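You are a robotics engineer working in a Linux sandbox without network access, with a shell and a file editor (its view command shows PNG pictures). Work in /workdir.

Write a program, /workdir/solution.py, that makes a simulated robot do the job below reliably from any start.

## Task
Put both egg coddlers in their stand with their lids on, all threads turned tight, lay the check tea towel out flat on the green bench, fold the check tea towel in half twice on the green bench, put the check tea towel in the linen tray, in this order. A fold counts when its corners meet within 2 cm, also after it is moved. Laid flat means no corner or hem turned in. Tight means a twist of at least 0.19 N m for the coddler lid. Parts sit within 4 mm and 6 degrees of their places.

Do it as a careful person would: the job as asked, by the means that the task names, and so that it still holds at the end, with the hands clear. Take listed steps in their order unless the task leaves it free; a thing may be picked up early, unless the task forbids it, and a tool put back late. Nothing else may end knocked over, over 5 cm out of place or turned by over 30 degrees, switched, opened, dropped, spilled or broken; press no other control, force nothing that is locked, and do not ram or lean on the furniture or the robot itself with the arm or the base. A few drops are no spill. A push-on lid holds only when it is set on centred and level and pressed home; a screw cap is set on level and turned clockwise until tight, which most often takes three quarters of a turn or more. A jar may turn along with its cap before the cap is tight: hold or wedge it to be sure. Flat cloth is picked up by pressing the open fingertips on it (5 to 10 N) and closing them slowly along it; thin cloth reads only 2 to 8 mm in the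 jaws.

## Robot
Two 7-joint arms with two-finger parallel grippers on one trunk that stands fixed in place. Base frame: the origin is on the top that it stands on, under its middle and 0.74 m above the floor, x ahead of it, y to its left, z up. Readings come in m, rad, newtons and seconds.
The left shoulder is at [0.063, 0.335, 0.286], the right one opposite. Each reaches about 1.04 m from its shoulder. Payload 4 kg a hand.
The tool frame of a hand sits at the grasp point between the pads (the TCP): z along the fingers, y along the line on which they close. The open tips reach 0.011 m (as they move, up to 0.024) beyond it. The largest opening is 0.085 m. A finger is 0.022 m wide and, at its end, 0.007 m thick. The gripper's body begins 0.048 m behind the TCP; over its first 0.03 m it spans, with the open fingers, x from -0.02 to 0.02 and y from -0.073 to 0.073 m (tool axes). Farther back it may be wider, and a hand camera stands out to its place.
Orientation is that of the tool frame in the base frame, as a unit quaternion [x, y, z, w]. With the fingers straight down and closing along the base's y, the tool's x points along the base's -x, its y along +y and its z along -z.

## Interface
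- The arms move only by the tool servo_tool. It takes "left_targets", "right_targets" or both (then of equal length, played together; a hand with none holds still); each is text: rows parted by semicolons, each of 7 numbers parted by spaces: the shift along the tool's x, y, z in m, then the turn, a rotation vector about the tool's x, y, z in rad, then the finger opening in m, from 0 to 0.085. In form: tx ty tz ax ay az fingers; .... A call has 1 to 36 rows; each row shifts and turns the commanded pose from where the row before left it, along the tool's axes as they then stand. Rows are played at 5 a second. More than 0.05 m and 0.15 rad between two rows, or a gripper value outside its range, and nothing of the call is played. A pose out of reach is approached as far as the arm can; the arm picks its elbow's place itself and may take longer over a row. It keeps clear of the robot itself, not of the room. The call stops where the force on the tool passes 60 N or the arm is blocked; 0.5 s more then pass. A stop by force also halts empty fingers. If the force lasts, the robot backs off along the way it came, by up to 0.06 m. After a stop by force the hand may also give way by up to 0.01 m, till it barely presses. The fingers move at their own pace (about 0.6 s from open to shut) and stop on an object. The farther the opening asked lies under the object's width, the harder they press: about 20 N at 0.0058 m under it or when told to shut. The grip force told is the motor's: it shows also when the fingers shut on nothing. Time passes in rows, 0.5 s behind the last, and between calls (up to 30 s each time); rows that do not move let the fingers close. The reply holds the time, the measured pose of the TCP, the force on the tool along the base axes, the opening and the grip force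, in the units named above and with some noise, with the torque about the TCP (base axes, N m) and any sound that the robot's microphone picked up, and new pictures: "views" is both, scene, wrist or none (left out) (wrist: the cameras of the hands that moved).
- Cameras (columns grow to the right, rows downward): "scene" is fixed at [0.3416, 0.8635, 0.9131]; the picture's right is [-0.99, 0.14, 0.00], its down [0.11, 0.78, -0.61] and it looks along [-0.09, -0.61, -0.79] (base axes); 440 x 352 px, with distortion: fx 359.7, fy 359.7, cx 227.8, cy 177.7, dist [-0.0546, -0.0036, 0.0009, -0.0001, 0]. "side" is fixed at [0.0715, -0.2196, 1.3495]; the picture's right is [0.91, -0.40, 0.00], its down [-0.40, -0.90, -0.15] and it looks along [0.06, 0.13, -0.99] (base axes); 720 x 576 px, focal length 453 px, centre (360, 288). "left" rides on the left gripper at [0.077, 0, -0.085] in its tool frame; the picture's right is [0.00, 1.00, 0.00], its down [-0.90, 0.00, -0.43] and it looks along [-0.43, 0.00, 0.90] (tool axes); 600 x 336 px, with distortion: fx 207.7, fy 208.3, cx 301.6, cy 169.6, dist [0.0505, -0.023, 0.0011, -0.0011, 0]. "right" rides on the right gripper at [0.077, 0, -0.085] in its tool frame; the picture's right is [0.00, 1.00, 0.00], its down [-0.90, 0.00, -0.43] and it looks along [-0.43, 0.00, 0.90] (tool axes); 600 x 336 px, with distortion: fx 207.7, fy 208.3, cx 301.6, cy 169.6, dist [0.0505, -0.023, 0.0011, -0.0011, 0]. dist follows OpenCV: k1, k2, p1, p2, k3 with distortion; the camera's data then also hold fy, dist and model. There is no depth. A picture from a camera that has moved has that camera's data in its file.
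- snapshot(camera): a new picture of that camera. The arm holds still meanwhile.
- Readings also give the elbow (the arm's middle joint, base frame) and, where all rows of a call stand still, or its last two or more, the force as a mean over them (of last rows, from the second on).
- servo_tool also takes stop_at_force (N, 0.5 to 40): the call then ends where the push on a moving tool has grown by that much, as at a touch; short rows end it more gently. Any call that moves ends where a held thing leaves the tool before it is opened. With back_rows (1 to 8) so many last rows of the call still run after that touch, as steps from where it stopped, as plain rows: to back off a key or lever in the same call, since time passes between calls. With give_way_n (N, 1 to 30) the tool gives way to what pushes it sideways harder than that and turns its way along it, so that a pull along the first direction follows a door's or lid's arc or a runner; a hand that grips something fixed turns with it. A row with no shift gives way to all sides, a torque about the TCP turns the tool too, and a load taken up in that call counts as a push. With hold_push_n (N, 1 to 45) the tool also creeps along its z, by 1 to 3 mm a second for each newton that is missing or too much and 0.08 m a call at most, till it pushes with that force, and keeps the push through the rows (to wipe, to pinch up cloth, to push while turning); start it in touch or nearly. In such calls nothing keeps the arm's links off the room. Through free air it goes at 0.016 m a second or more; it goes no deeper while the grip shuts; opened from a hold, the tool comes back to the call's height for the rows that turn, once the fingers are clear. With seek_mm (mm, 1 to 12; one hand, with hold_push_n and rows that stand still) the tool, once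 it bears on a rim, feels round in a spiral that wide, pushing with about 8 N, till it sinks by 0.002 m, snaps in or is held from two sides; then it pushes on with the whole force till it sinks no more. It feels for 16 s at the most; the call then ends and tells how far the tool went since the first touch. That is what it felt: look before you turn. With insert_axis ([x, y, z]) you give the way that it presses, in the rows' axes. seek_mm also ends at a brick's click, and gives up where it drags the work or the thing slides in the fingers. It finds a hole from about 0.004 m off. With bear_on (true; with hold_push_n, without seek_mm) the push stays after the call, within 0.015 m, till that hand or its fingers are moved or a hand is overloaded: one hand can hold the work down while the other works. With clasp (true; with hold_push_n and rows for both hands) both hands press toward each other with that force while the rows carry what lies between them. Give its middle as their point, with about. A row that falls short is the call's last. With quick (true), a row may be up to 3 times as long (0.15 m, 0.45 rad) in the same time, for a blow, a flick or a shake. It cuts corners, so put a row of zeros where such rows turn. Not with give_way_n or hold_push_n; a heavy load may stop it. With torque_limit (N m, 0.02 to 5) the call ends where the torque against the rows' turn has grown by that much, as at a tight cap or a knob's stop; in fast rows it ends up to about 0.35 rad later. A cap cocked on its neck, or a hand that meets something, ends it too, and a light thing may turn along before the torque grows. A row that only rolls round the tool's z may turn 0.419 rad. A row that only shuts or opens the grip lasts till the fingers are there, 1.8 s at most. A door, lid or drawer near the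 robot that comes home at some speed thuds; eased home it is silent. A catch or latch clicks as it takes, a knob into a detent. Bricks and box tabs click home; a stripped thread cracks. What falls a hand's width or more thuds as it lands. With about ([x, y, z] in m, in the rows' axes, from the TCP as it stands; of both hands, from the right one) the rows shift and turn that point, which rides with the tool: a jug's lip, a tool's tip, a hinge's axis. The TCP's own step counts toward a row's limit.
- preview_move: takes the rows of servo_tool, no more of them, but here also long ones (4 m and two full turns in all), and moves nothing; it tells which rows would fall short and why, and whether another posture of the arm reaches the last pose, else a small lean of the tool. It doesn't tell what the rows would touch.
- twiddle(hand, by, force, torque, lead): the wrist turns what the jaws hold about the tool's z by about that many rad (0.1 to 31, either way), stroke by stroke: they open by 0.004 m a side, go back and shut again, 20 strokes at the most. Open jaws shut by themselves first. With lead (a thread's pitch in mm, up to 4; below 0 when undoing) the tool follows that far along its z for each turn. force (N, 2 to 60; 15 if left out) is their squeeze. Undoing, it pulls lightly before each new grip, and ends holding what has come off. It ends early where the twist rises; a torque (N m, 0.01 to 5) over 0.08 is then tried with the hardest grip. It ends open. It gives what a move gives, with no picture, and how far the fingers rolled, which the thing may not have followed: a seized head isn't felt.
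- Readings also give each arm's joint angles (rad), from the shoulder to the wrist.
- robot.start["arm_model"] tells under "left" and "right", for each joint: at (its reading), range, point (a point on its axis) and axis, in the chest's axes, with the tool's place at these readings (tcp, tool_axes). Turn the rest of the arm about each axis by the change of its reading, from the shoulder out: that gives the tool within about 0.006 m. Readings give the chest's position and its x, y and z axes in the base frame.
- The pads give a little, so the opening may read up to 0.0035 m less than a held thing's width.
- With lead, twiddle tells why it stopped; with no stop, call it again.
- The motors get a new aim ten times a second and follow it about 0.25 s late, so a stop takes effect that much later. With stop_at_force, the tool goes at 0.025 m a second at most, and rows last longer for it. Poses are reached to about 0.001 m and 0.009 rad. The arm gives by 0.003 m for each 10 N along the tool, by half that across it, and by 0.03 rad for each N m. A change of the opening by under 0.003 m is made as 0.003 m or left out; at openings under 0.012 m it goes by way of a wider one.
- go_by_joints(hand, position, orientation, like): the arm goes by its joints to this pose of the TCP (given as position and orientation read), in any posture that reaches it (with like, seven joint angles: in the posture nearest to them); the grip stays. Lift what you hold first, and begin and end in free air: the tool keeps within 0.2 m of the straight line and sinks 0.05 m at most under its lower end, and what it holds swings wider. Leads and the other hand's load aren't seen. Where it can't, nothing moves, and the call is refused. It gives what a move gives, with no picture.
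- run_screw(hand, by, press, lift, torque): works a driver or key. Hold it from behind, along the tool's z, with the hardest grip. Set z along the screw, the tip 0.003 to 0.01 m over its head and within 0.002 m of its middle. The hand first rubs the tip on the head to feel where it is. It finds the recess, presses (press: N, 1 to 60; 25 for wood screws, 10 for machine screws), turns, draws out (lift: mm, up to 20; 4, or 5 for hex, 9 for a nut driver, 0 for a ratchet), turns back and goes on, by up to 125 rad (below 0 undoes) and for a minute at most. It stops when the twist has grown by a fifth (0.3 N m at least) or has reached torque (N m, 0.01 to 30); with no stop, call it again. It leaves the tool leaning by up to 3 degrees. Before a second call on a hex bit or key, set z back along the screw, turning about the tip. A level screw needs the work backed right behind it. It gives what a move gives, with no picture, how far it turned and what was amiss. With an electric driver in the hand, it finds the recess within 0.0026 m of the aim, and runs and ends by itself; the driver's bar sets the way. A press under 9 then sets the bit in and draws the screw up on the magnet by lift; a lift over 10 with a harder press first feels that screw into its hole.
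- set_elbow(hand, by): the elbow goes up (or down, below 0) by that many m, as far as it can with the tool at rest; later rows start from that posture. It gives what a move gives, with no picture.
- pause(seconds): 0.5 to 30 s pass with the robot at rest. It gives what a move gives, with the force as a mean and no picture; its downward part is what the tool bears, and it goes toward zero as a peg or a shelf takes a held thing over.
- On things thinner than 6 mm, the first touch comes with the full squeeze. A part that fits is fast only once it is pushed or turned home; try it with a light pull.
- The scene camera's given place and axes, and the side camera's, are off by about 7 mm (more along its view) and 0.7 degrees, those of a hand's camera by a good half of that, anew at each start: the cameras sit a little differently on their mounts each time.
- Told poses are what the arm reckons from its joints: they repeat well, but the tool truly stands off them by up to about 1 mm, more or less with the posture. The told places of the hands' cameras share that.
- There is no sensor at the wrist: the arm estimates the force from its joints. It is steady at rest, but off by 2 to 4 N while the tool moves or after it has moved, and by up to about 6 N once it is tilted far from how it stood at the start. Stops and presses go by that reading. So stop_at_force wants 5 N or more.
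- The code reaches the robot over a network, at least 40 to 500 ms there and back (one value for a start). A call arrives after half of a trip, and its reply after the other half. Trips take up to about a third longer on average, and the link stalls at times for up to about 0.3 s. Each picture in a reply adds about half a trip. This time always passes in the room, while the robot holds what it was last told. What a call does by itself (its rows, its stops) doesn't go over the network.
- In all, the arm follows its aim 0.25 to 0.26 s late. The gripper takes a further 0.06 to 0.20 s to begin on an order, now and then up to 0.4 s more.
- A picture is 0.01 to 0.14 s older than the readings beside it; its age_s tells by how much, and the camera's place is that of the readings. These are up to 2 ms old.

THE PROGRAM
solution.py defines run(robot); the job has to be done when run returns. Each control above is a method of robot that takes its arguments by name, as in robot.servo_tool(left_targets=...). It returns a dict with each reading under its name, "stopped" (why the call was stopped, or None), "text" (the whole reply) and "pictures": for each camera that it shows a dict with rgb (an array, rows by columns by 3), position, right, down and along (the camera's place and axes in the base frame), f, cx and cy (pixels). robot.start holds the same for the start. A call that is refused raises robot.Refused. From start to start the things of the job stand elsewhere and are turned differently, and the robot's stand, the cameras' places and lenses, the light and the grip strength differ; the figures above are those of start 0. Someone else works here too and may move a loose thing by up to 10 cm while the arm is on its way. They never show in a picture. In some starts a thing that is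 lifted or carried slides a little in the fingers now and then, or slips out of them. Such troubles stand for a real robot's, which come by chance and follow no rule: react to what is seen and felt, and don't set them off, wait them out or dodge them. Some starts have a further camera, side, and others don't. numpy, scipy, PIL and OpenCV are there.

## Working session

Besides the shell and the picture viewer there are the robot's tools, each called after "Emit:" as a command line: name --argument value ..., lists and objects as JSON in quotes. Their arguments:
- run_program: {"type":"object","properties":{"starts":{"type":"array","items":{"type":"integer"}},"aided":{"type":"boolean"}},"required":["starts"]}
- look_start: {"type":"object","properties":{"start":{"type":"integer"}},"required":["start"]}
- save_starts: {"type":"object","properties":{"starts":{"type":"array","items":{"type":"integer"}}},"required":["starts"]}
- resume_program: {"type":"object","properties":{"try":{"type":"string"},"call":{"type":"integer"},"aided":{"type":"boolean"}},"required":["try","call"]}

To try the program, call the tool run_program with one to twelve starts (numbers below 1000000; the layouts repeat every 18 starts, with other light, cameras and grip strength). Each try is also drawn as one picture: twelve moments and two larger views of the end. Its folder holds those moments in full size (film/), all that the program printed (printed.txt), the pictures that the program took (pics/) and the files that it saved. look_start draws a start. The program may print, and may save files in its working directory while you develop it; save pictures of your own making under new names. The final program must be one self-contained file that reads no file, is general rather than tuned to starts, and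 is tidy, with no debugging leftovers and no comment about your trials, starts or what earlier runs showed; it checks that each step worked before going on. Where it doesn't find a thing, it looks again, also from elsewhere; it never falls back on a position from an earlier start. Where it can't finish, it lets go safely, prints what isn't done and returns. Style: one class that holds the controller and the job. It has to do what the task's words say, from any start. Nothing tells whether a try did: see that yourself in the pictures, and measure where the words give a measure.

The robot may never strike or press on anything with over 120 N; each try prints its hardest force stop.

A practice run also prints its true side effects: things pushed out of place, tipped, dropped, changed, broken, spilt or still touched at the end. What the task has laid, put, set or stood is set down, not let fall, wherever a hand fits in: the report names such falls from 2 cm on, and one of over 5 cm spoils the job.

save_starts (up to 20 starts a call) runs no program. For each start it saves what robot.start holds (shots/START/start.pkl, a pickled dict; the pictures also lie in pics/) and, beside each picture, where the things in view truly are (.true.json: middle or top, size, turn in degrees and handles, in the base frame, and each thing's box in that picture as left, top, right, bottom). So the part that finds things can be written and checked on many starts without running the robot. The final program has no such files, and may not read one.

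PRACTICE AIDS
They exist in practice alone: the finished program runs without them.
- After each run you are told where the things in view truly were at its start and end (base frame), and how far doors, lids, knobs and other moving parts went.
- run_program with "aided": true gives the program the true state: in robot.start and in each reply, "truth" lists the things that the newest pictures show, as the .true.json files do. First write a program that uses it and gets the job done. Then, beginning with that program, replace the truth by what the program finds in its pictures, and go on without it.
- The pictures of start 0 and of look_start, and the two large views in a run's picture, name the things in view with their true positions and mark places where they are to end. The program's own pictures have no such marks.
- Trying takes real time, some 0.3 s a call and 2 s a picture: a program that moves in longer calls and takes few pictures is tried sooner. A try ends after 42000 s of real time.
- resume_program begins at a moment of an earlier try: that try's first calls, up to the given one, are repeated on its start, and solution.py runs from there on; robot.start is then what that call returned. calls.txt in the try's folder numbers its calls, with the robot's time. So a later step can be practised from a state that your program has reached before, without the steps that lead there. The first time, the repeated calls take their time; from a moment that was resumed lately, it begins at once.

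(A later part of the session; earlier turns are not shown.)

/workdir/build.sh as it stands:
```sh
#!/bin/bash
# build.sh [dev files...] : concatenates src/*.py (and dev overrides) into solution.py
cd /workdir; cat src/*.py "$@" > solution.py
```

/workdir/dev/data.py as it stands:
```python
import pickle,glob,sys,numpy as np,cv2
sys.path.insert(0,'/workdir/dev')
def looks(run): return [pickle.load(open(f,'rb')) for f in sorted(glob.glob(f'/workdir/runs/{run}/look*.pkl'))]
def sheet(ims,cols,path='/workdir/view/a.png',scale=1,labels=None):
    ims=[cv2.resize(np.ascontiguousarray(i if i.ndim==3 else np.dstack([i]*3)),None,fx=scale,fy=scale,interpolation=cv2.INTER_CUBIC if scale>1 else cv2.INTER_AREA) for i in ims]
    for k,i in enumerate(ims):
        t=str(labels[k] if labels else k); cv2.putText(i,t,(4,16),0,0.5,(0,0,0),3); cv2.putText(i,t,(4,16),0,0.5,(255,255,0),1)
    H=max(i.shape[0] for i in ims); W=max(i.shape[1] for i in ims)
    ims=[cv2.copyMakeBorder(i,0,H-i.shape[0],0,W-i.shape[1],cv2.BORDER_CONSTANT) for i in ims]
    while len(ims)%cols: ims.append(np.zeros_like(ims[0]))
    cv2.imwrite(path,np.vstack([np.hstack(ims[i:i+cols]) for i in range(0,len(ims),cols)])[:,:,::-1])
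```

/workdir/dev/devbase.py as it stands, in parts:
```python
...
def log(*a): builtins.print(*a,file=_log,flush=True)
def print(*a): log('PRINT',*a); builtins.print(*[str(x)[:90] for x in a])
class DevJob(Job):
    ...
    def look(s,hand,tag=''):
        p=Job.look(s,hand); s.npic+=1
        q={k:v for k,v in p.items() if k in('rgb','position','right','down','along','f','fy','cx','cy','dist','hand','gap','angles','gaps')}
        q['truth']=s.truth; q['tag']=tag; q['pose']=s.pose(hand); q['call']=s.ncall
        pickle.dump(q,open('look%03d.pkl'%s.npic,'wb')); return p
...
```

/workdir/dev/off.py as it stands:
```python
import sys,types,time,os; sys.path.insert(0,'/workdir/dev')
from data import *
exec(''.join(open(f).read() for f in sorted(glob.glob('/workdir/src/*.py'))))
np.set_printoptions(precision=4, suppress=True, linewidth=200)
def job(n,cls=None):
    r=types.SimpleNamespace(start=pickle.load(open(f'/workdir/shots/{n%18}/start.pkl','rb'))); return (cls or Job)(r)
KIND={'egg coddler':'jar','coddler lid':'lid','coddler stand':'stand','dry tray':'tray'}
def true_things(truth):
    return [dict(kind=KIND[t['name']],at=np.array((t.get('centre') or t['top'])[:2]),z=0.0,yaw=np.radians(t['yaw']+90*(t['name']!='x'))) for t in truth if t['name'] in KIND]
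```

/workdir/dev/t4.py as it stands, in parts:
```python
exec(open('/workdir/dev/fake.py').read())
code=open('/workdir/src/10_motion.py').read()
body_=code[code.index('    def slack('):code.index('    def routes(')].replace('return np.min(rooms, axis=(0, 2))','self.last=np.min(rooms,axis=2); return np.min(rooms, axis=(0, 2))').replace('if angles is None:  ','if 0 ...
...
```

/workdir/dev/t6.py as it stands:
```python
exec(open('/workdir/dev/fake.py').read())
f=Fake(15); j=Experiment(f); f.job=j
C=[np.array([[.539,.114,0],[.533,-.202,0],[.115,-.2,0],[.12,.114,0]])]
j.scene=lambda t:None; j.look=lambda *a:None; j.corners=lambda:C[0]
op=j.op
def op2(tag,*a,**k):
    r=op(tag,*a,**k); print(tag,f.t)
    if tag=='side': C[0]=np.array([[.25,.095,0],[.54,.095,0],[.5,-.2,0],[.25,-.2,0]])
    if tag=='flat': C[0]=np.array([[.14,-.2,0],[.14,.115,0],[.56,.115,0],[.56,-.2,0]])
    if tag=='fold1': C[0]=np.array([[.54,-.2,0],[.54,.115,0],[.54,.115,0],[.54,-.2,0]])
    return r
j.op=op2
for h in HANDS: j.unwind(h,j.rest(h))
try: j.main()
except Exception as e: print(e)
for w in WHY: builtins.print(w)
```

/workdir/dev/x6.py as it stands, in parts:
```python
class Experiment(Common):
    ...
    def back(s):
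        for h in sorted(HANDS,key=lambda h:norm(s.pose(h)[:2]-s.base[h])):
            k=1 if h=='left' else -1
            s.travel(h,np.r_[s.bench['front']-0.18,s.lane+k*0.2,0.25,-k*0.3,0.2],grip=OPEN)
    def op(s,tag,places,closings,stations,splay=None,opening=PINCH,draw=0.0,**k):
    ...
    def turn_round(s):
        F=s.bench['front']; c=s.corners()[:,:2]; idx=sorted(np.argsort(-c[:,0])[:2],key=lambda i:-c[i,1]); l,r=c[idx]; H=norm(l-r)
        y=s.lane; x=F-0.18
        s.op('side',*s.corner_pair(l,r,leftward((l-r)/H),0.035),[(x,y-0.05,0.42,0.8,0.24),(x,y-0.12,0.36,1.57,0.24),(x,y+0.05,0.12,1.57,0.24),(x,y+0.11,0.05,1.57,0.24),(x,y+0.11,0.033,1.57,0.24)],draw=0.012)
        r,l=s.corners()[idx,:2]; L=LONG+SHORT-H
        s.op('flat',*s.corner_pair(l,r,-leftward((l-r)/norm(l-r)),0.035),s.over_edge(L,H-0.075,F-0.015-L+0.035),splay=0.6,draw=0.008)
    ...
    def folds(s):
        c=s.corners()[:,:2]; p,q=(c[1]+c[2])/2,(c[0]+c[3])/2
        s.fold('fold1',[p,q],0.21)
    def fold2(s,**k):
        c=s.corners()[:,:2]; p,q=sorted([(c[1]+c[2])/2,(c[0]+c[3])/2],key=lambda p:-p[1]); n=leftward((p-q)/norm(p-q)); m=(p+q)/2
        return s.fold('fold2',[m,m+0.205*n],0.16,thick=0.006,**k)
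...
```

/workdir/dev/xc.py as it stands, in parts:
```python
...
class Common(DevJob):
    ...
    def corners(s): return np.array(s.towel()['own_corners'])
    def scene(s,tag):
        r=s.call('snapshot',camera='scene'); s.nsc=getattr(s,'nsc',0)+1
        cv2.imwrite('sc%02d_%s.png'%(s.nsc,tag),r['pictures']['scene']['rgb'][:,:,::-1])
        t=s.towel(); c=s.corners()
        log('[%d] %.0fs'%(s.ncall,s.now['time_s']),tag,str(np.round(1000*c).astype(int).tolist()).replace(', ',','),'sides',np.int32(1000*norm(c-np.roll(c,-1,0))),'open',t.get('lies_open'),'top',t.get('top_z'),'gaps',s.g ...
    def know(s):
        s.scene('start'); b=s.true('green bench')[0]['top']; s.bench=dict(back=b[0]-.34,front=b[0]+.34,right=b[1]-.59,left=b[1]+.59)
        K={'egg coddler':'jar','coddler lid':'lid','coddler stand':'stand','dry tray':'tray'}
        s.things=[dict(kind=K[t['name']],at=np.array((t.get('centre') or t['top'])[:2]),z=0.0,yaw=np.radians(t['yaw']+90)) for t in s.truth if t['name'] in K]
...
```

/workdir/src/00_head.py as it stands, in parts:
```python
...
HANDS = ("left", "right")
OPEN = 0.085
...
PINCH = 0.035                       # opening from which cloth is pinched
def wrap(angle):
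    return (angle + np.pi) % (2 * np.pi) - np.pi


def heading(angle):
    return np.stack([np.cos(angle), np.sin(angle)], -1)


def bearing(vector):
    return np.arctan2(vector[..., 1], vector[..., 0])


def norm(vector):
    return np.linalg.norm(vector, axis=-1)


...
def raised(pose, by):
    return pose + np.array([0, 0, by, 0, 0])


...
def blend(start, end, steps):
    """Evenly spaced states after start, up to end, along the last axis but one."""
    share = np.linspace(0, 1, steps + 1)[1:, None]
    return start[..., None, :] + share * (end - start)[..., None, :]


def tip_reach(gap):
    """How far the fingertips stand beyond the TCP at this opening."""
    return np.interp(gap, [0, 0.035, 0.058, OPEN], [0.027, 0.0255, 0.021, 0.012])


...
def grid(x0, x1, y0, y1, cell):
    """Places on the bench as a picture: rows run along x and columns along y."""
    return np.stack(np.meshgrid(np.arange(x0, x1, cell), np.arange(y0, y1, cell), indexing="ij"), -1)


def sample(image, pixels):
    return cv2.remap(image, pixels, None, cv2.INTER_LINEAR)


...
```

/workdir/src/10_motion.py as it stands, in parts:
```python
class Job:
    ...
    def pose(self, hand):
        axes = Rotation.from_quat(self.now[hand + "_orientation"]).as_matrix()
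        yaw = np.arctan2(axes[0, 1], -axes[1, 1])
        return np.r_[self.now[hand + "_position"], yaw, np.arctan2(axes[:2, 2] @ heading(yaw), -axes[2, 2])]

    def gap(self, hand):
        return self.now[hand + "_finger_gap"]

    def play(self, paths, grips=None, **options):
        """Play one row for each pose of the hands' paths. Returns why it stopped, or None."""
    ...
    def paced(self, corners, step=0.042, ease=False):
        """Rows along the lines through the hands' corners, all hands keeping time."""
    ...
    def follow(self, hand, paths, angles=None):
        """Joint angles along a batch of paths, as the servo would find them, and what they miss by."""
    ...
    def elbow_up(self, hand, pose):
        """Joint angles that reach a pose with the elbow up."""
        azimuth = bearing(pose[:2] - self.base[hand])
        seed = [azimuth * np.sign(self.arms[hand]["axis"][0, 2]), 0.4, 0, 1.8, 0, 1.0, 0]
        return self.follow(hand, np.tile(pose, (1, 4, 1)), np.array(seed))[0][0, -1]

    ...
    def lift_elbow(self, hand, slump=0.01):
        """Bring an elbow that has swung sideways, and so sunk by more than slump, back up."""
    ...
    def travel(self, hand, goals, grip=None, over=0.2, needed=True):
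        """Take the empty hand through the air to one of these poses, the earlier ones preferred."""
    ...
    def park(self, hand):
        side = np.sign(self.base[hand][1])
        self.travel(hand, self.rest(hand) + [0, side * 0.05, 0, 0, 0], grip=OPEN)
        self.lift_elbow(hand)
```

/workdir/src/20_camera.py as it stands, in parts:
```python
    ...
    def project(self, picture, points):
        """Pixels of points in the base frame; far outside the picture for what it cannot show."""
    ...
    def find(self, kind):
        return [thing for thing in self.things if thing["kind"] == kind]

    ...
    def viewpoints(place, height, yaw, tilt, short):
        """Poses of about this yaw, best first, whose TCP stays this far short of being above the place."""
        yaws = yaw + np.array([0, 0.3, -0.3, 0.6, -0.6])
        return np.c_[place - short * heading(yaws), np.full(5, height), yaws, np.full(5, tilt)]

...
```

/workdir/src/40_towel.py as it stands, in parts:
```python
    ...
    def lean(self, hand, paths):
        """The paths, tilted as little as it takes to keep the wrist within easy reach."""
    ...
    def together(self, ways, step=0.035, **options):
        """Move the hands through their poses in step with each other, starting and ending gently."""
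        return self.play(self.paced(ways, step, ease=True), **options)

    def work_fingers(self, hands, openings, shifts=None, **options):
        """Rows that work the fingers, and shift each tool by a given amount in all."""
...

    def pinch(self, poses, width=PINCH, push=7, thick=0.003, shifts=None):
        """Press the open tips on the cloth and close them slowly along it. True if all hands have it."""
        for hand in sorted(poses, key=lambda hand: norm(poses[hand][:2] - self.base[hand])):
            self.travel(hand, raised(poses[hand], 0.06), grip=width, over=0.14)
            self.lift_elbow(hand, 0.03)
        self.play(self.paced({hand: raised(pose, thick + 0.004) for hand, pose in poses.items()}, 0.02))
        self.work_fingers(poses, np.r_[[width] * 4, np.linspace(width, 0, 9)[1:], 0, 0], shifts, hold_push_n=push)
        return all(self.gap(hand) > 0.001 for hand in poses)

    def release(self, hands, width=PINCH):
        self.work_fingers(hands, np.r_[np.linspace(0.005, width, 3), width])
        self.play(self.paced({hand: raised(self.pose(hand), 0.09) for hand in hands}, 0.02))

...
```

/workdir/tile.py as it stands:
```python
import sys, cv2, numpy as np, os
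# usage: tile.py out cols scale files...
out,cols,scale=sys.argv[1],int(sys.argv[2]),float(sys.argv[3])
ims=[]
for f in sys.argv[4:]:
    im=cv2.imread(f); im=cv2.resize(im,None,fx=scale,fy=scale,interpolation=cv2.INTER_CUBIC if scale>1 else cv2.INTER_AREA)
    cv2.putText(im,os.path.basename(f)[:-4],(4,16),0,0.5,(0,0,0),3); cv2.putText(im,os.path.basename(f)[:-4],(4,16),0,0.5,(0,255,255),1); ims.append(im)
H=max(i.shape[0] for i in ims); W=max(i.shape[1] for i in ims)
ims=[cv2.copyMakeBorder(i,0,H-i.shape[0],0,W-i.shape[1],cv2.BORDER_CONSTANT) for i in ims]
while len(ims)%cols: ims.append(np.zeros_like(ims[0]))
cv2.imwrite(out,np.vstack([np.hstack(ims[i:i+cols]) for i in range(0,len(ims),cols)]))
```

```bash
cd /workdir && python3 - <<'E'
exec(open('dev/off.py').read())
j=job(15)
for h in HANDS:
    print(h,j.arms[h]['axis'][0])
    for rel in (-2.5,-1.5,-0.5,0,0.5,1.5,2.5):
        p=np.r_[j.base[h]+[0.4,0],0.1,rel,0]; print(rel,j.elbow_up(h,p).round(2))
    # drift when rolling from the upright posture
for r,z in ((0.27,0.1),(0.4,0.1),(0.55,0.1),(0.4,0.4),(0.55,0.3)):
    p=np.r_[j.base['left']+[r,0],z,0,0]; q=j.elbow_up('left',p); path=blend(p,p+[0,0,0,2.0,0],20)
    c=j.follow('left',path[None],q)[0][0]; print(r,z,q.round(2),c[9].round(2),c[-1].round(2))
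E
```

```text
left [ 0.  0. -1.]
-2.5 [-0.73  0.88 -1.21  1.93  0.97  1.07  1.59]
-1.5 [-0.44  0.6  -0.62  1.94  0.5   0.76  1.02]
-0.5 [-0.08  0.51 -0.11  1.96  0.08  0.68  0.42]
0 [-0.    0.5  -0.    1.96  0.    0.68  0.  ]
0.5 [ 0.07  0.5   0.11  1.96 -0.08  0.68 -0.42]
1.5 [ 0.44  0.56  0.63  1.98 -0.47  0.75 -1.03]
2.5 [ 0.77  0.81  1.24  1.99 -0.91  1.05 -1.6 ]
right [0. 0. 1.]
-2.5 [ 0.77  0.81  1.24  1.99 -0.91  1.05 -1.6 ]
-1.5 [ 0.44  0.56  0.63  1.98 -0.47  0.75 -1.03]
-0.5 [ 0.07  0.5   0.11  1.96 -0.08  0.68 -0.42]
0 [-0.    0.5  -0.    1.96  0.    0.68  0.  ]
0.5 [-0.08  0.51 -0.11  1.96  0.08  0.68  0.42]
1.5 [-0.44  0.6  -0.62  1.94  0.5   0.76  1.02]
2.5 [-0.73  0.88 -1.21  1.93  0.97  1.07  1.59]
0.27 0.1 [-0.02  0.3  -0.02  2.36  0.01  0.48 -0.01] [ 0.18  0.3   0.23  2.37 -0.14  0.49 -0.84] [ 0.38  0.31  0.47  2.37 -0.29  0.51 -1.67]
0.4 0.1 [-0.    0.5  -0.    1.96  0.    0.68  0.  ] [ 0.2   0.51  0.28  1.97 -0.21  0.69 -0.79] [ 0.39  0.54  0.56  1.98 -0.42  0.74 -1.58]
0.55 0.1 [ 0.    0.77  0.01  1.41 -0.01  0.96  0.01] [ 0.15  0.77  0.27  1.42 -0.23  0.98 -0.83] [ 0.29  0.81  0.53  1.43 -0.44  1.03 -1.67]
0.4 0.4 [-0.    0.21  0.    1.33 -0.    1.61  0.  ] [ 0.09  0.2   0.13  1.33 -0.03  1.61 -0.97] [ 0.19  0.2   0.25  1.33 -0.05  1.61 -1.94]
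0.55 0.3 [ 0.01  0.6   0.02  1.05 -0.01  1.49  0.01] [ 0.12  0.6   0.24  1.06 -0.13  1.5  -0.91] [ 0.22  0.61  0.46  1.06 -0.26  1.52 -1.82]
```

```bash
cd /workdir && python3 - <<'E'
s=open('src/10_motion.py').read()
s=s.replace('''        azimuth = bearing(pose[:2] - self.base[hand])
        seed = [azimuth * np.sign(self.arms[hand]["axis"][0, 2]), 0.4, 0, 1.8, 0, 1.0, 0]
''','''        azimuth, sense = bearing(pose[:2] - self.base[hand]), np.sign(self.arms[hand]["axis"][0, 2])
        seed = [sense * azimuth, 0.4, 0, 1.8, 0, 1.0, sense * wrap(pose[3] - azimuth)]
''')
open('src/10_motion.py','w').write(s)
s=open('dev/x6.py').read()
s=s.replace("y=s.lane; x=F-0.18","y=min(0.03,s.lane+0.11); x=F-0.17")
s=s.replace("[(x,y-0.05,0.42,0.8,0.24),(x,y-0.12,0.36,1.57,0.24),(x,y+0.05,0.12,1.57,0.24),(x,y+0.11,0.05,1.57,0.24),(x,y+0.11,0.033,1.57,0.24)]","[(x,y-0.16,0.42,0.5,0.24),(x,y-0.12,0.27,1.15,0.24),(x,y-0.05,0.11,1.57,0.24),(x,y,0.05,1.57,0.24),(x,y,0.033,1.57,0.24)]")
s=s.replace("np.r_[s.bench['front']-0.18,s.lane+k*0.2,0.25,-k*0.3,0.2]","np.r_[s.bench['front']-0.18,k*0.25,0.25,-k*0.6,0.3]")
open('dev/x6.py','w').write(s)
E
./build.sh dev/devbase.py dev/model.py dev/xc.py dev/x6.py; sed -i 's/\[\[.25,.095,0\],\[.54,.095,0\]/[[.26,.055,0],[.55,.055,0]/' dev/t6.py; python3 dev/t6.py
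```

```text
side 49.599999999999994
flat 100.20000000000002
fold1 130.4
fold2 173.60000000000002
('left', ['joint@14/25 0.012[ 1.3  0.4  0.4  1.8 -0.2  1.  -3. ]', 'joint@14/25 0.012[ 1.3  0.4  0.4  1.8 -0.2  1.  -3. ]', 'bench@0/25 0.023', 'other@11/25 0.017'])
('right', ['bench@0/25 0.023', 'joint@12/25 0.013[ 0.2  0.5 -0.4  1.4  0.2  1.3  2.9]', 'bench@0/25 0.023', 'joint@12/25 0.013[ 0.2  0.5 -0.4  1.4  0.2  1.3  2.9]'])
('right', ['miss@4/22 0.050'])
('left', ['miss@3/22 0.050'])
('left', ['other@7/22 0.034'])
('right', ['joint@16/22 0.049[-0.3 -0.  -0.4  2.1 -0.2  0.8  0.6]'])
('left', ['joint@8/33 0.008[ 0.9  0.3  0.5  1.  -0.2  1.8 -3. ]', 'joint@8/33 0.008[ 0.9  0.3  0.5  1.  -0.2  1.8 -3. ]', 'joint@32/33 0.013[ 1.3  0.5  0.3  2.4 -0.6  0.2  0. ]', 'joint@32/33 0.013[ 1.3  0.5  0.3  2.4 -0.6  0.2  0. ]'])
('right', ['joint@8/33 -0.023[ 0.2  0.2 -0.3  1.1  0.1  1.8  3.2]', 'joint@32/33 0.005[ 0.8  0.5 -0.1  2.5  0.1  0.3 -0.4]', 'joint@8/33 -0.023[ 0.2  0.2 -0.3  1.1  0.1  1.8  3.2]', 'joint@32/33 0.005[ 0.8  0.5 -0.1  2.5  0.1  0.3 -0.4]'])
('right', ['joint@0/22 0.049[-0.3 -0.  -0.4  2.1 -0.2  0.8  0.6]'])
('left', ['joint@0/22 0.048[ 0.2 -0.   0.1  2.1 -0.2  0.8  0.6]'])
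('right', ['joint@0/22 0.025[ 0.1  0.2 -0.9  2.3  0.2  0.8 -0.6]'])
('left', ['joint@21/22 -0.100[ 0.3  1.6  3.   2.1 -0.1  2.9 -2.9]'])
('left', ['joint@16/22 0.047[ 0.6 -0.   0.5  2.1 -0.2  0.8  0.6]'])
('left', ['bench@0/33 0.023', 'bench@0/33 0.023', 'bench@0/33 0.023', 'bench@0/33 0.023'])
('right', ['bench@0/33 0.023', 'bench@0/33 0.023', 'bench@0/33 0.023', 'bench@0/33 0.023'])
('right', ['joint@21/22 0.041[ 0.   0.5 -0.6  2.2  0.5  0.6  0.6]'])
('left', ['other@21/22 0.045'])
('right', ['other@0/22 0.046'])
('left', ['joint@16/22 0.046[ 0.7 -0.   0.6  2.1 -0.2  0.8  0.6]'])
('left', ['other@12/33 0.004', 'other@6/33 -0.056', 'other@4/33 0.015', 'other@30/33 0.004'])
('right', ['joint@12/33 -0.086[-0.   1.3 -1.8  0.9  1.5  1.9  3.8]', 'other@6/33 -0.056', 'joint@12/33 -0.086[-0.   1.3 -1.8  0.9  1.5  1.9  3.8]', 'other@30/33 0.004'])
('right', ['miss@3/22 0.050'])
('left', ['other@21/22 -0.013'])
('left', ['other@21/22 0.006'])
('right', ['other@1/22 0.006'])
('left', ['joint@16/22 0.047[ 0.5 -0.   0.4  2.1 -0.2  0.8  0.6]'])
```

Emit:
resume_program --try "013_start87" --call 13 --aided true

```text
start 87: the program ran to its end; ended at 81 s after 17 calls; force stops 0; side effects: none; picture: runs/014_start87/film.png
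truly, at the start (base frame, m): coddler stand middle [0.201, 0.205, 0.01], turned -16.0 degrees; egg coddler middle [0.208, 0.376, 0.029], turned -99.0 degrees; egg coddler middle [0.284, 0.479, 0.029], turned -91.0 degrees; coddler lid middle [0.332, 0.342, 0.018], turned -147.0 degrees; coddler lid middle [0.381, 0.459, 0.018], turned 8.0 degrees; check tea towel middle [0.324, -0.034, 0.02], its own corners [[0.315, 0.077, 0.012], [0.246, 0.032, 0.001], [0.254, -0.006, 0.001], [0.437, -0.108, 0.001]], 23% lying open; green bench top [0.235, 0.0, 0.0], turned 90.0 degrees; dry tray top [0.287, -0.413, 0.006], turned 97.0 degrees
truly, at the end (base frame, m): coddler stand middle [0.201, 0.205, 0.01], turned -16.0 degrees; egg coddler middle [0.208, 0.376, 0.029], turned -99.0 degrees; egg coddler middle [0.284, 0.479, 0.029], turned -91.0 degrees; coddler lid middle [0.332, 0.342, 0.018], turned -147.0 degrees; coddler lid middle [0.381, 0.459, 0.018], turned 8.0 degrees; check tea towel middle [0.27, -0.022, 0.018], its own corners [[0.242, 0.017, 0.02], [0.329, -0.034, 0.003], [0.16, 0.015, 0.001], [0.295, -0.02, 0.001]], 17% lying open; green bench top [0.235, 0.0, 0.0], turned 90.0 degrees; dry tray top [0.287, -0.413, 0.006], turned 97.0 degrees; linen tray middle [0.287, -0.413, 0.015], turned 97.0 degrees
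FAILED p
    ok=s.pinch({h:p[0] for h,p in paths.items()},shifts={'left':-draw*u,'right':draw*u},**k)
                                  ^^^^^^^^^^^
AttributeError: 'NoneType' object has no attribute 'items'
```

```bash
cd /workdir && head -3 runs/013_start87/calls.txt; sed -n 54,60p runs/013_start87/calls.txt; wc -l runs/013_start87/calls.txt; head -3 runs/014_start87/log.txt | cut -c1-200
```

```text
1 7.5 s go_by_joints
2 15.1 s go_by_joints
3 15.2 s snapshot
54 149.7 s servo_tool
55 149.9 s snapshot
56 150.2 s snapshot
57 150.4 s snapshot
58 154.3 s servo_tool
59 157.4 s servo_tool
60 158.8 s servo_tool
84 runs/013_start87/calls.txt
[1] 48s start [[361,60,1],[420,-176,4],[348,39,5],[244,161,159]] sides [243 226 222 221] open 0.33 top 0.185 gaps 0.002 0.0853
    room [ 0.0108  0.0096  0.0234 -0.0291] twist [3.9829 5.9387 2.3197 4.2755]
  pinch side {} 0.0032 0.0025 [array([ 0.3463,  0.0193,  0.0263, -2.106 , -0.004 ]), array([ 0.3873, -0.1459,  0.0257, -0.5404,  0.0011])]
```

Emit:
resume_program --try "013_start87" --call 57 --aided true

```text
start 87: the program ran to its end; ended at 307 s after 54 calls; force stops 0; side effects: none; picture: runs/015_start87/film.png
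truly, at the start (base frame, m): coddler stand middle [0.201, 0.205, 0.01], turned -16.0 degrees; egg coddler middle [0.208, 0.376, 0.029], turned -99.0 degrees; egg coddler middle [0.284, 0.479, 0.029], turned -91.0 degrees; coddler lid middle [0.332, 0.342, 0.018], turned -147.0 degrees; coddler lid middle [0.381, 0.459, 0.018], turned 8.0 degrees; check tea towel middle [0.324, -0.034, 0.02], its own corners [[0.315, 0.077, 0.012], [0.246, 0.032, 0.001], [0.254, -0.006, 0.001], [0.437, -0.108, 0.001]], 23% lying open; green bench top [0.235, 0.0, 0.0], turned 90.0 degrees; dry tray top [0.287, -0.413, 0.006], turned 97.0 degrees
truly, at the end (base frame, m): coddler stand middle [0.201, 0.205, 0.01], turned -16.0 degrees; egg coddler middle [0.208, 0.376, 0.029], turned -99.0 degrees; egg coddler middle [0.284, 0.479, 0.029], turned -91.0 degrees; coddler lid middle [0.332, 0.342, 0.018], turned -147.0 degrees; coddler lid middle [0.381, 0.459, 0.018], turned 8.0 degrees; check tea towel middle [0.348, -0.022, 0.003], its own corners [[0.141, -0.179, 0.01], [0.147, 0.122, 0.001], [0.543, 0.146, 0.001], [0.552, -0.165, 0.016]], 91% lying open; green bench top [0.235, 0.0, 0.0], turned 90.0 degrees; dry tray top [0.287, -0.413, 0.006], turned 97.0 degrees; linen tray middle [0.287, -0.413, 0.015], turned 97.0 degrees
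FAILED ^^^^^^^^^^^^^^^^^^^^^^^^^^^^^^^^^^^^^^^^^^^^^^^^^
  File "solution.py", line 377, in travel
    raise RuntimeError(f"the {hand} hand finds no free way")
RuntimeError: the right hand finds no free way
```

```bash
cd /workdir; cut -c1-200 runs/015_start87/log.txt | grep -v '^  File\|^    [a-qs-z^~]\|Traceback'; python3 tile.py view/a.png 4 1 runs/015_start87/sc*.png
```

```text
[1] 150s start [[539,114,1],[533,-202,1],[236,-108,20],[210,114,3]] sides [316 312 224 329] open 0.85 top 0.026 gaps 0.0853 0.0853
    room [0.0118 0.0118 0.0234 0.0125] twist [4.0834 5.906  3.0238 4.8463]
  pinch side {} 0.0025 0.0015 [array([ 0.5146,  0.0783,  0.0258, -2.3709,  0.0026]), array([ 0.5092, -0.1655,  0.0257, -0.8037,  0.0029])]
[7] 170s side_hang [[288,-9,255],[545,-118,238],[413,-253,1],[298,20,1]] sides [279 303 296 255] open 0.26 top 0.255 gaps 0.0025 0.0013
  [8] stopped: stopped in row 7 (right hand): the held thing left the tool; the commanded pose is now the measured one
  TROUBLE 0.0025 0.0
[10] 174s side_down [[264,56,23],[497,-50,10],[414,-254,1],[297,20,1]] sides [256 220 297  53] open 0.31 top 0.047 gaps 0.0025 0.0
[17] 185s side [[255,55,1],[497,-50,11],[414,-254,1],[297,20,1]] sides [263 220 297  54] open 0.32 top 0.049 gaps 0.0853 0.0853
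    room [-0.0223  0.005  -0.0223 -0.0086] twist [6.1925 5.1813 5.2451 4.2339]
  pinch flat {} 0.0027 0.0025 [array([ 0.4591, -0.0604,  0.0269,  0.374 ,  0.0044]), array([ 0.2753,  0.0195,  0.0255, -1.1954, -0.0011])]
[24] 218s flat_hang [[621,-173,267],[610,91,267],[457,72,4],[547,-216,1]] sides [264 304 301 279] open 0.38 top 0.268 gaps 0.0027 0.002
[26] 226s flat_down [[145,-182,11],[151,89,25],[560,138,1],[555,-174,20]] sides [271 412 312 410] open 0.9 top 0.026 gaps 0.0027 0.002
[35] 248s flat [[139,-181,9],[139,110,1],[560,138,1],[555,-174,19]] sides [291 421 312 416] open 0.93 top 0.019 gaps 0.0853 0.0853
    room [0.0234 0.0234 0.0234 0.0234] twist [3.317  2.5108 4.3595 3.5532]
  pinch fold1 {} 0.0027 0.0 [array([ 0.3485,  0.1006,  0.0258, -1.5821,  0.0043]), array([ 0.3469, -0.1556,  0.0254,  1.5651, -0.0042])]
[46] 275s fold1 [[140,-181,9],[147,123,1],[545,147,1],[552,-165,17]] sides [304 398 312 412] open 0.92 top 0.017 gaps 0.0853 0.0853
    room [-0.086  -0.056  -0.086   0.0043] twist [5.9949 3.4755 5.7998 3.2805]
  pinch fold2 {'thick': 0.006} 0.0025 0.0 [array([ 0.3248, -0.0186,  0.0257,  0.004 , -0.002 ]), array([ 0.1638, -0.0177,  0.0255, -0.002 ,  0.002 ])]
         ~~~~~~~~^^
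                               ~~~~~~~^^
    return s.fold('fold2',[m,m+0.205*n],0.16,thick=0.006,**k)
           ~~~~~~^^^^^^^^^^^^^^^^^^^^^^^^^^^^^^^^^^^^^^^^^^^^
    return s.op(tag,ends+0.022*np.array([-u,u]),[bearing(u)+np.pi/2]*2,s.over_edge(L,H-0.046,s.bench['front']-0.03-L),opening=0.02,**k)
           ~~~~^^^^^^^^^^^^^^^^^^^^^^^^^^^^^^^^^^^^^^^^^^^^^^^^^^^^^^^^^^^^^^^^^^^^^^^^^^^^^^^^^^^^^^^^^^^^^^^^^^^^^^^^^^^^^^^^^^^^^^^^
                              ~~~~~~^^
    raise RuntimeError(f"the {hand} hand finds no free way")
RuntimeError: the right hand finds no free way
```

View /workdir/view/a.png

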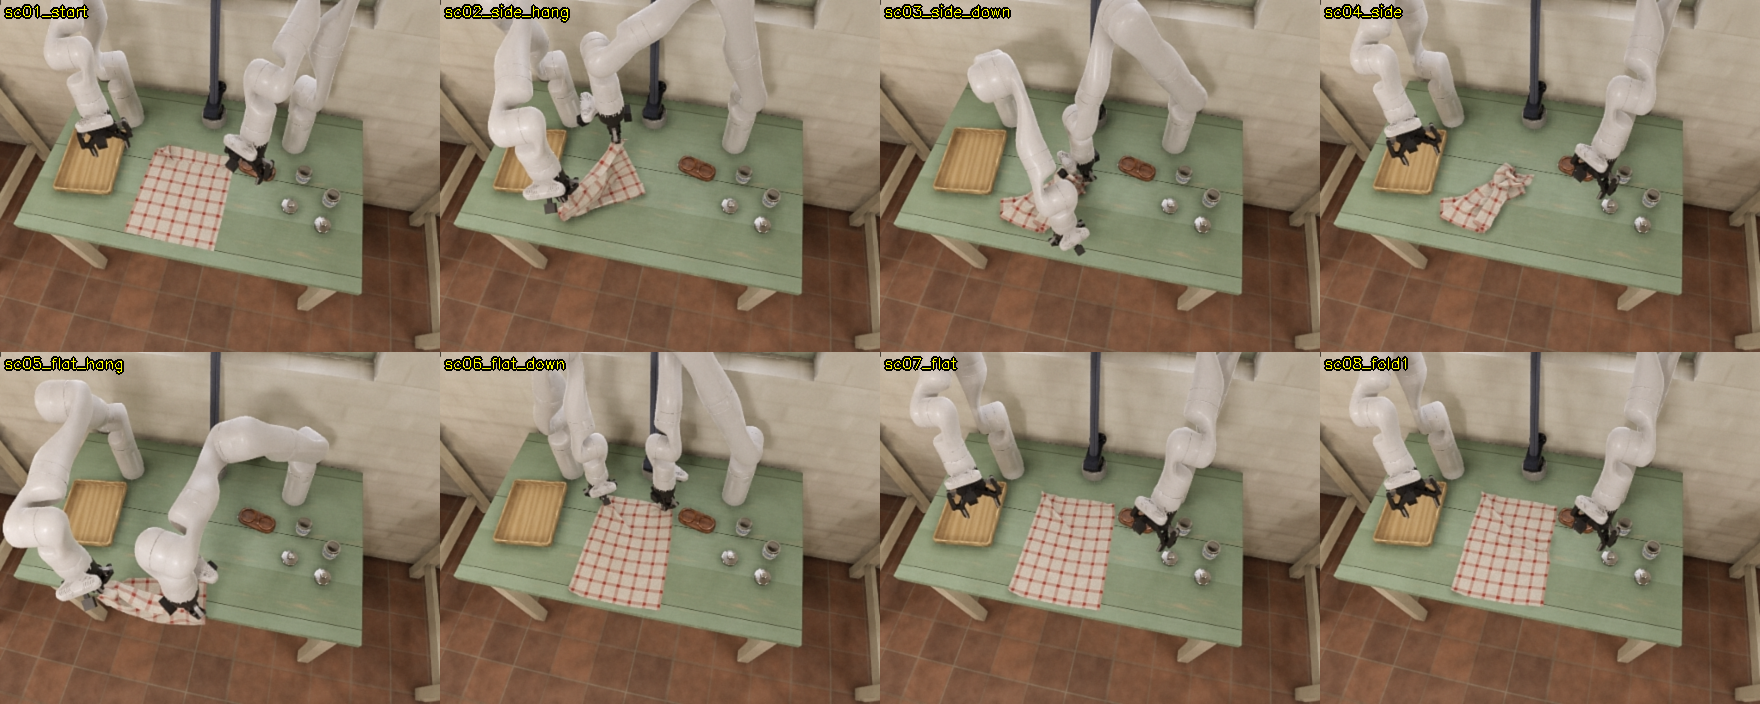

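```bash
cd /workdir
cat > dev/x7.py <<'E'

class Experiment(Common):
    def main(s):
        s.know(); rnd=random.Random(1)
        V=[(p,w,n,split) for p in (7,11,16) for w in (0.035,0.05) for n,split in ((8,0),(8,1),(16,1),(3,1))]; rnd.shuffle(V)
        for t,(push,w,n,split) in enumerate(V):
            x=0.3+0.2*((t*0.382)%1); a=rnd.uniform(-0.6,0.6)
            P={h:np.r_[x,-0.03+k*rnd.uniform(0.09,0.11),tip_reach(w),k*a,0] for h,k in zip(HANDS,(1,-1))}
            s.play(s.paced({h:raised(p,0.04) for h,p in P.items()}),{h:w for h in HANDS})
            s.play(s.paced({h:raised(p,0.007) for h,p in P.items()},0.02))
            close=np.r_[np.linspace(w,0,n+1)[1:],0,0]; pre=''
            if split:
                s.work_fingers(HANDS,[w]*7,hold_push_n=push)
                pre=' '.join('z%.1f F%.1f M%s'%(1000*s.pose(h)[2],s.now[h+'_wrist_force'][2],np.round(s.now[h+'_moment'][:2],2)) for h in HANDS)
                s.work_fingers(HANDS,close,hold_push_n=push)
            else: s.work_fingers(HANDS,np.r_[[w]*4,close],hold_push_n=push)
            log(t,push,w,n,split,'GAP',[round(1000*s.gap(h),1) for h in HANDS],' '.join('z%.1f F%.1f'%(1000*s.pose(h)[2],s.now[h+'_wrist_force'][2]) for h in HANDS),'| pre',pre)
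            s.work_fingers(HANDS,np.r_[np.linspace(0.005,w,5),w],hold_push_n=push)
            s.play(s.paced({h:raised(s.pose(h),0.04) for h in HANDS}))
            if t%6==5: s.scene('t%d'%t)
E
./build.sh dev/devbase.py dev/model.py dev/xc.py dev/x7.py; sed -n 92p runs/015_start87/calls.txt
```

```text
92 248.2 s snapshot
```

Emit:
resume_program --try "015_start87" --call 92 --aided true

```text
start 87: the program ran to its end; ended at 667 s after 143 calls; force stops 0; side effects: none; picture: runs/016_start87/film.png
truly, at the start (base frame, m): coddler stand middle [0.201, 0.205, 0.01], turned -16.0 degrees; egg coddler middle [0.208, 0.376, 0.029], turned -99.0 degrees; egg coddler middle [0.284, 0.479, 0.029], turned -91.0 degrees; coddler lid middle [0.332, 0.342, 0.018], turned -147.0 degrees; coddler lid middle [0.381, 0.459, 0.018], turned 8.0 degrees; check tea towel middle [0.324, -0.034, 0.02], its own corners [[0.315, 0.077, 0.012], [0.246, 0.032, 0.001], [0.254, -0.006, 0.001], [0.437, -0.108, 0.001]], 23% lying open; green bench top [0.235, 0.0, 0.0], turned 90.0 degrees; dry tray top [0.287, -0.413, 0.006], turned 97.0 degrees
truly, at the end (base frame, m): coddler stand middle [0.201, 0.205, 0.01], turned -16.0 degrees; egg coddler middle [0.208, 0.376, 0.029], turned -99.0 degrees; egg coddler middle [0.284, 0.479, 0.029], turned -91.0 degrees; coddler lid middle [0.332, 0.342, 0.018], turned -147.0 degrees; coddler lid middle [0.381, 0.459, 0.018], turned 8.0 degrees; check tea towel middle [0.375, -0.024, 0.003], its own corners [[0.167, -0.177, 0.007], [0.185, 0.134, 0.003], [0.581, 0.127, 0.001], [0.553, -0.183, 0.012]], 89% lying open; green bench top [0.235, 0.0, 0.0], turned 90.0 degrees; dry tray top [0.287, -0.413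, 0.006], turned 97.0 degrees; linen tray middle [0.287, -0.413, 0.015], turned 97.0 degrees
```

```bash
cd /workdir; grep GAP runs/016_start87/log.txt | sort -k2,2n -k3,3n -k4,4n | cut -c1-200; python3 tile.py view/a.png 5 0.8 runs/016_start87/sc*.png
```

```text
19 7 0.035 3 1 GAP [3.5, 3.5] z25.9 F5.4 z25.8 F6.0 | pre z24.5 F7.0 M[ 0.03 -0.08] z27.6 F3.6 M[0.   0.34]
10 7 0.035 8 0 GAP [3.2, 1.5] z25.4 F8.0 z25.4 F6.9 | pre 
12 7 0.035 8 1 GAP [3.2, 8.0] z25.6 F7.0 z26.9 F7.1 | pre z24.6 F8.1 M[-0.15  0.14] z28.5 F3.4 M[0.41 0.46]
21 7 0.035 16 1 GAP [2.0, 3.2] z26.5 F7.1 z25.6 F6.3 | pre z24.6 F6.0 M[0.05 0.02] z27.5 F3.4 M[0.33 0.22]
11 7 0.05 3 1 GAP [8.5, 0.0] z26.3 F7.2 z26.3 F7.0 | pre z22.7 F6.5 M[ 0.01 -0.02] z23.9 F2.0 M[0.18 0.11]
23 7 0.05 8 0 GAP [7.3, 6.7] z25.8 F7.2 z26.2 F6.3 | pre 
6 7 0.05 8 1 GAP [2.0, 2.0] z25.8 F6.5 z25.7 F6.7 | pre z22.2 F10.5 M[ 0.13 -0.24] z22.7 F3.2 M[0.24 0.3 ]
9 7 0.05 16 1 GAP [4.7, 3.2] z26.3 F6.9 z25.4 F6.9 | pre z22.5 F6.4 M[ 0.44 -0.24] z22.5 F2.9 M[0.3  0.38]
1 11 0.035 3 1 GAP [3.2, 2.5] z25.5 F11.0 z25.7 F10.8 | pre z24.3 F10.4 M[-0.19 -0.23] z24.4 F9.8 M[0.5  0.39]
20 11 0.035 8 0 GAP [4.5, 2.7] z25.7 F11.3 z25.8 F9.9 | pre 
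8 11 0.035 8 1 GAP [0.0, 2.0] z25.0 F9.8 z25.4 F11.5 | pre z24.7 F11.6 M[-0.1  -0.03] z24.3 F9.6 M[0.55 0.22]
7 11 0.035 16 1 GAP [2.7, 2.5] z26.2 F2.8 z26.4 F3.8 | pre z24.6 F9.7 M[-0.11 -0.16] z24.3 F9.9 M[0.23 0.38]
18 11 0.05 3 1 GAP [7.5, 6.5] z25.8 F11.2 z25.9 F11.3 | pre z22.2 F11.0 M[-0.16 -0.03] z22.1 F11.4 M[0.34 0.32]
15 11 0.05 8 0 GAP [5.5, 6.0] z25.7 F10.1 z25.7 F11.1 | pre 
5 11 0.05 8 1 GAP [6.0, 7.3] z25.7 F11.0 z26.3 F11.2 | pre z22.2 F10.3 M[-0.05 -0.15] z21.9 F11.7 M[0.25 0.29]
17 11 0.05 16 1 GAP [4.7, 2.7] z25.7 F11.0 z25.6 F11.0 | pre z22.3 F10.7 M[0.03 0.03] z22.4 F11.1 M[0.15 0.08]
13 16 0.035 3 1 GAP [2.7, 3.2] z25.4 F16.6 z25.5 F16.8 | pre z24.2 F16.0 M[-0.05 -0.11] z24.3 F16.3 M[0.38 0.33]
14 16 0.035 8 0 GAP [6.5, 6.5] z25.6 F15.4 z25.9 F17.7 | pre 
3 16 0.035 8 1 GAP [2.7, 4.7] z25.3 F16.7 z25.5 F14.7 | pre z24.3 F16.1 M[-0.09 -0.12] z24.3 F18.0 M[0.11 0.07]
22 16 0.035 16 1 GAP [5.5, 6.0] z26.2 F2.8 z26.7 F3.0 | pre z24.4 F15.2 M[ 0.06 -0.07] z24.4 F18.5 M[0.25 0.67]
2 16 0.05 3 1 GAP [2.5, 2.7] z25.7 F16.9 z25.6 F15.8 | pre z22.0 F15.6 M[0.06 0.03] z22.0 F16.0 M[0.16 0.4 ]
0 16 0.05 8 0 GAP [5.5, 6.5] z25.6 F16.7 z25.6 F15.0 | pre 
4 16 0.05 8 1 GAP [2.5, 4.7] z25.6 F16.1 z25.5 F14.4 | pre z21.8 F15.2 M[-0.22  0.11] z21.9 F16.1 M[0.28 0.4 ]
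16 16 0.05 16 1 GAP [3.5, 8.8] z25.6 F16.2 z26.4 F16.5 | pre z22.1 F15.8 M[-0.11 -0.08] z22.2 F16.7 M[0.1  0.25]
```

```bash
cd /workdir
cat > dev/tops.py <<'E'
exec(open('/workdir/dev/off.py').read())
def top_view(j,l,box=(0.1,0.62,-0.28,0.24),cell=0.001,mark=True):
    P=grid(*box,cell); px=j.project(l,np.dstack([P,np.full(P.shape[:2],0.002)])); im=sample(l['rgb'],px).copy()
    t=[t for t in l['truth'] or [] if 'towel' in t['name']]
    if t and mark:
        for k,p in enumerate(np.array(t[0]['own_corners'])):
            u=np.int32((p[:2]-P[0,0])/cell)[::-1]; cv2.circle(im,tuple(map(int,u)),5,(0,0,255),1)
    return im
E
python3 - <<'E'
exec(open('dev/tops.py').read())
j=job(15); L=[l for l in looks('015_start87') if l['tag'] in('flat','side')]
sheet([top_view(j,l) for l in L[1:]]+[l['rgb'] for l in L[1:]],3,labels=[l['tag']+l['hand'] for l in L[1:]]*2)
E
```

```text
(no output)
```

View /workdir/view/a.png

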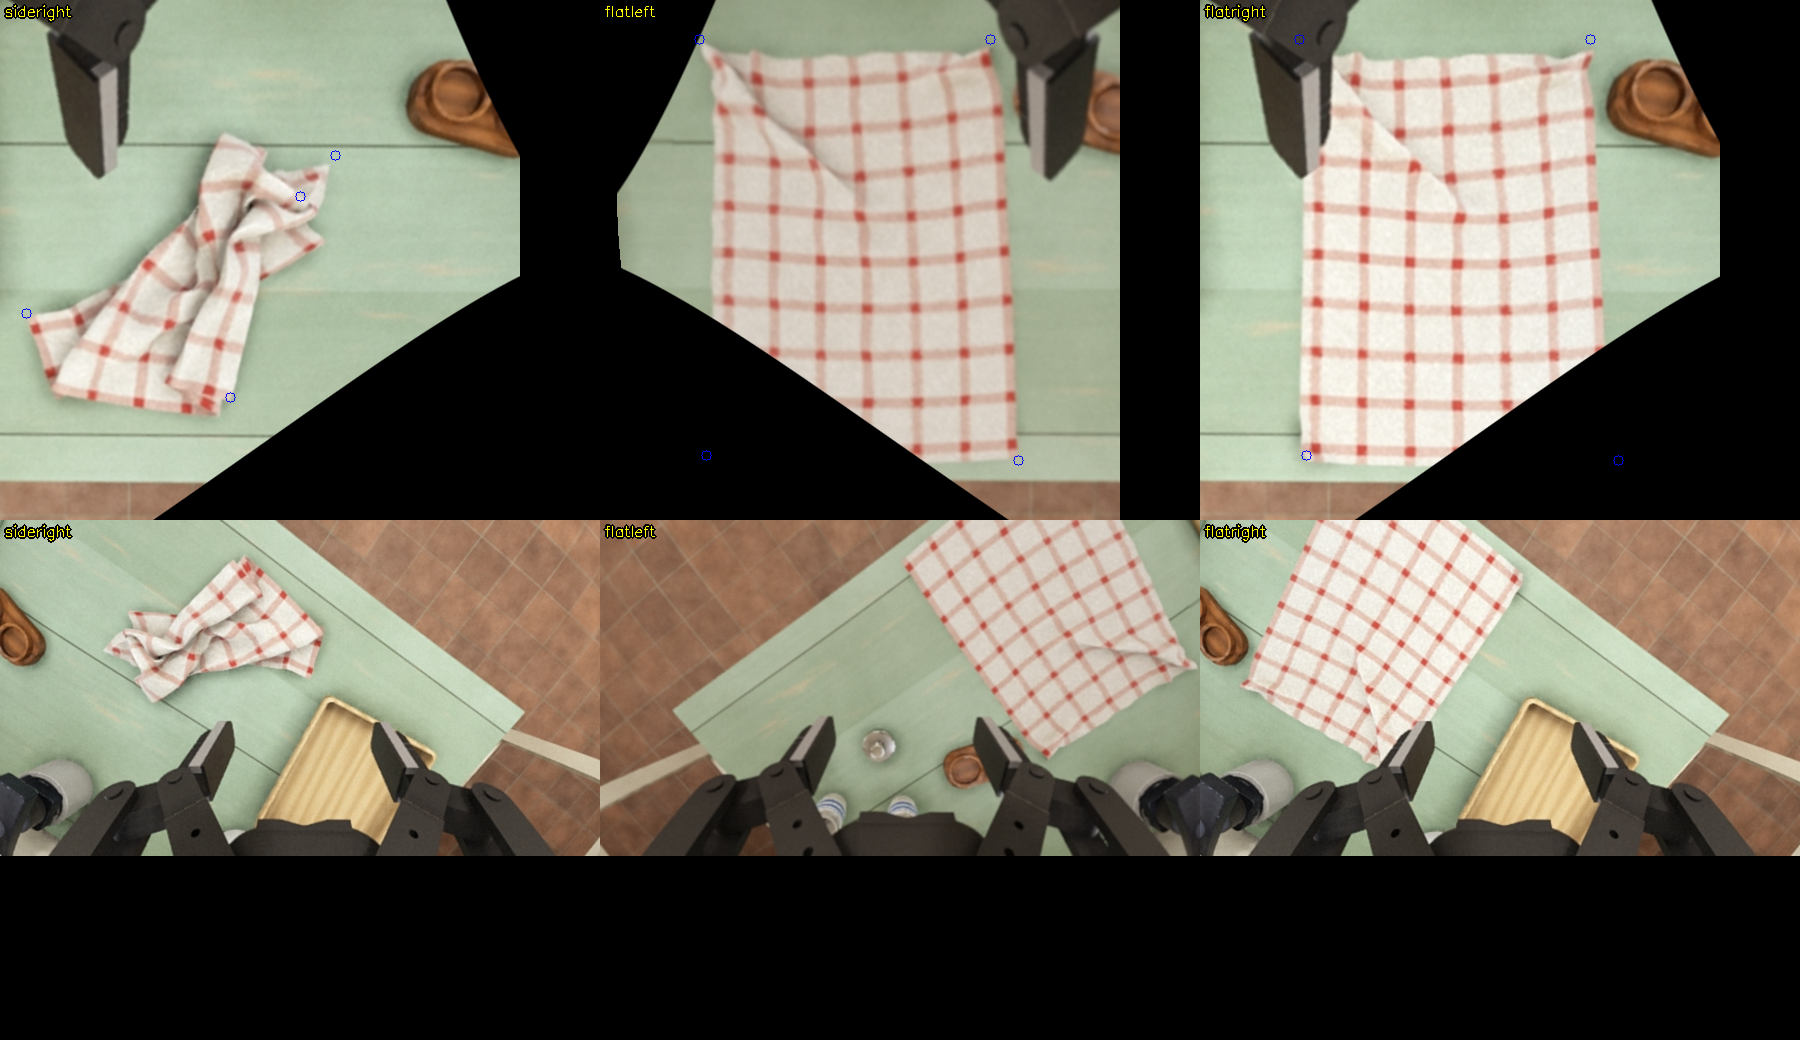

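```bash
cd /workdir && python3 - <<'E'
s=open('src/40_towel.py').read()
a=s.index('    def pinch('); b=s.index('    def release(')
s=s[:a]+'''    def pinch(self, poses, width=PINCH, push=11, thick=0.0, shifts=None):
        """Press the open tips on the cloth and close them slowly along it. True if all hands have it."""
        for hand in sorted(poses, key=lambda hand: norm(poses[hand][:2] - self.base[hand])):
            self.travel(hand, raised(poses[hand], 0.06), grip=width, over=0.14)
            self.lift_elbow(hand, 0.03)
        self.together({hand: raised(pose, thick - 0.001) for hand, pose in poses.items()}, 0.025)
        self.work_fingers(poses, np.r_[[width] * 4, np.linspace(width, 0, 7)[1:], 0, 0], shifts, hold_push_n=push)
        return all(self.gap(hand) > 0.001 for hand in poses)

'''+s[b:]
open('src/40_towel.py','w').write(s)
s=open('dev/x6.py').read()
s=s[:s.index('    def main(s):')]+'''    def tray(s):
        c=s.corners()[:,:2].mean(0); F=s.bench['front']
        edge=s.edge; p=np.r_[edge+[0.02,0],tip_reach(PINCH),-np.pi/2,0]
        s.park('left')
        ok=s.pinch({'right':p},thick=0.004); log('  pad pinch',s.gap('right'),s.pose('right'))
        t=s.find('tray')[0]; ty=t['yaw']-np.pi*round(t['yaw']/np.pi); w=heading(ty+np.pi/2)
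        T=lambda y,z:np.r_[t['at']+y*w,z,ty,0]
        way=s.lean('right',np.array([raised(p,0.06),raised(p,0.2),T(0.2,0.21),T(0.14,0.12)]))
        s.together({'right':way}); s.scene('pad_hang')
        s.together({'right':s.lean('right',np.array([T(0.06,0.08),T(-0.04,0.065),T(-0.062,0.055),T(-0.062,0.042)]))}); s.scene('pad_down')
        s.release(['right'],0.025); s.travel('right',s.viewpoints(t['at'],0.22,0,0.3,0.0),grip=OPEN); s.look('right','tray'); s.scene('tray')
    def main(s):
        s.know(); s.lane=-0.03
        s.folds(); s.fold2()
        s.edge=np.array([s.corners()[:,0].mean()-0.155,s.lane]); s.tray()
'''
s=s.replace('thick=0.006','thick=0.002')
open('dev/x6.py','w').write(s)
E
./build.sh dev/devbase.py dev/model.py dev/xc.py dev/x6.py; sed -i 's/^C=.*/C=[np.array([[.14,-.18,0],[.14,.11,0],[.56,.138,0],[.555,-.174,0]])]/' dev/t6.py;  python3 dev/t6.py | tail -12
```

```text
('left', ['other@21/22 0.031'])
('right', ['other@0/22 0.033'])
('left', ['joint@16/22 0.048[ 0.  -0.  -0.1  2.1 -0.2  0.8  0.6]'])
('left', ['other@12/33 0.004', 'other@6/33 -0.056', 'other@4/33 0.015', 'other@29/33 0.004'])
('right', ['joint@12/33 -0.086[-0.   1.3 -1.8  0.9  1.5  1.9  3.8]', 'other@6/33 -0.056', 'joint@12/33 -0.086[-0.   1.3 -1.8  0.9  1.5  1.9  3.8]', 'other@29/33 0.004'])
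('right', ['joint@0/22 0.048[ 0.  -0.  -0.1  2.1 -0.2  0.8  0.6]'])
('left', ['other@21/22 0.006'])
('right', ['other@1/22 0.006'])
('left', ['joint@19/22 0.047[ 0.4 -0.   0.3  2.1 -0.2  0.8  0.6]'])
('left', ['joint@0/22 0.047[ 0.4 -0.   0.3  2.1 -0.2  0.8  0.6]'])
('right', ['miss@3/22 0.049'])
('right', ['joint@16/22 0.015[-1.3 -0.3 -0.5  2.4 -0.5  0.8  1.1]', 'joint@16/22 0.020[-1.3 -0.2 -0.5  2.4 -0.5  0.9  1.4]', 'joint@16/22 0.014[-1.3 -0.3 -0.6  2.4 -0.4  0.8  0.6]', 'joint@16/22 0.026[-1.3 -0.1 -0.5  2.3 -0.5  0.9  1.7]', 'joint@16/22 0.015[-1.3 -0.4 -0.7  2.4 -0.3  0.7  0.2]'])
```

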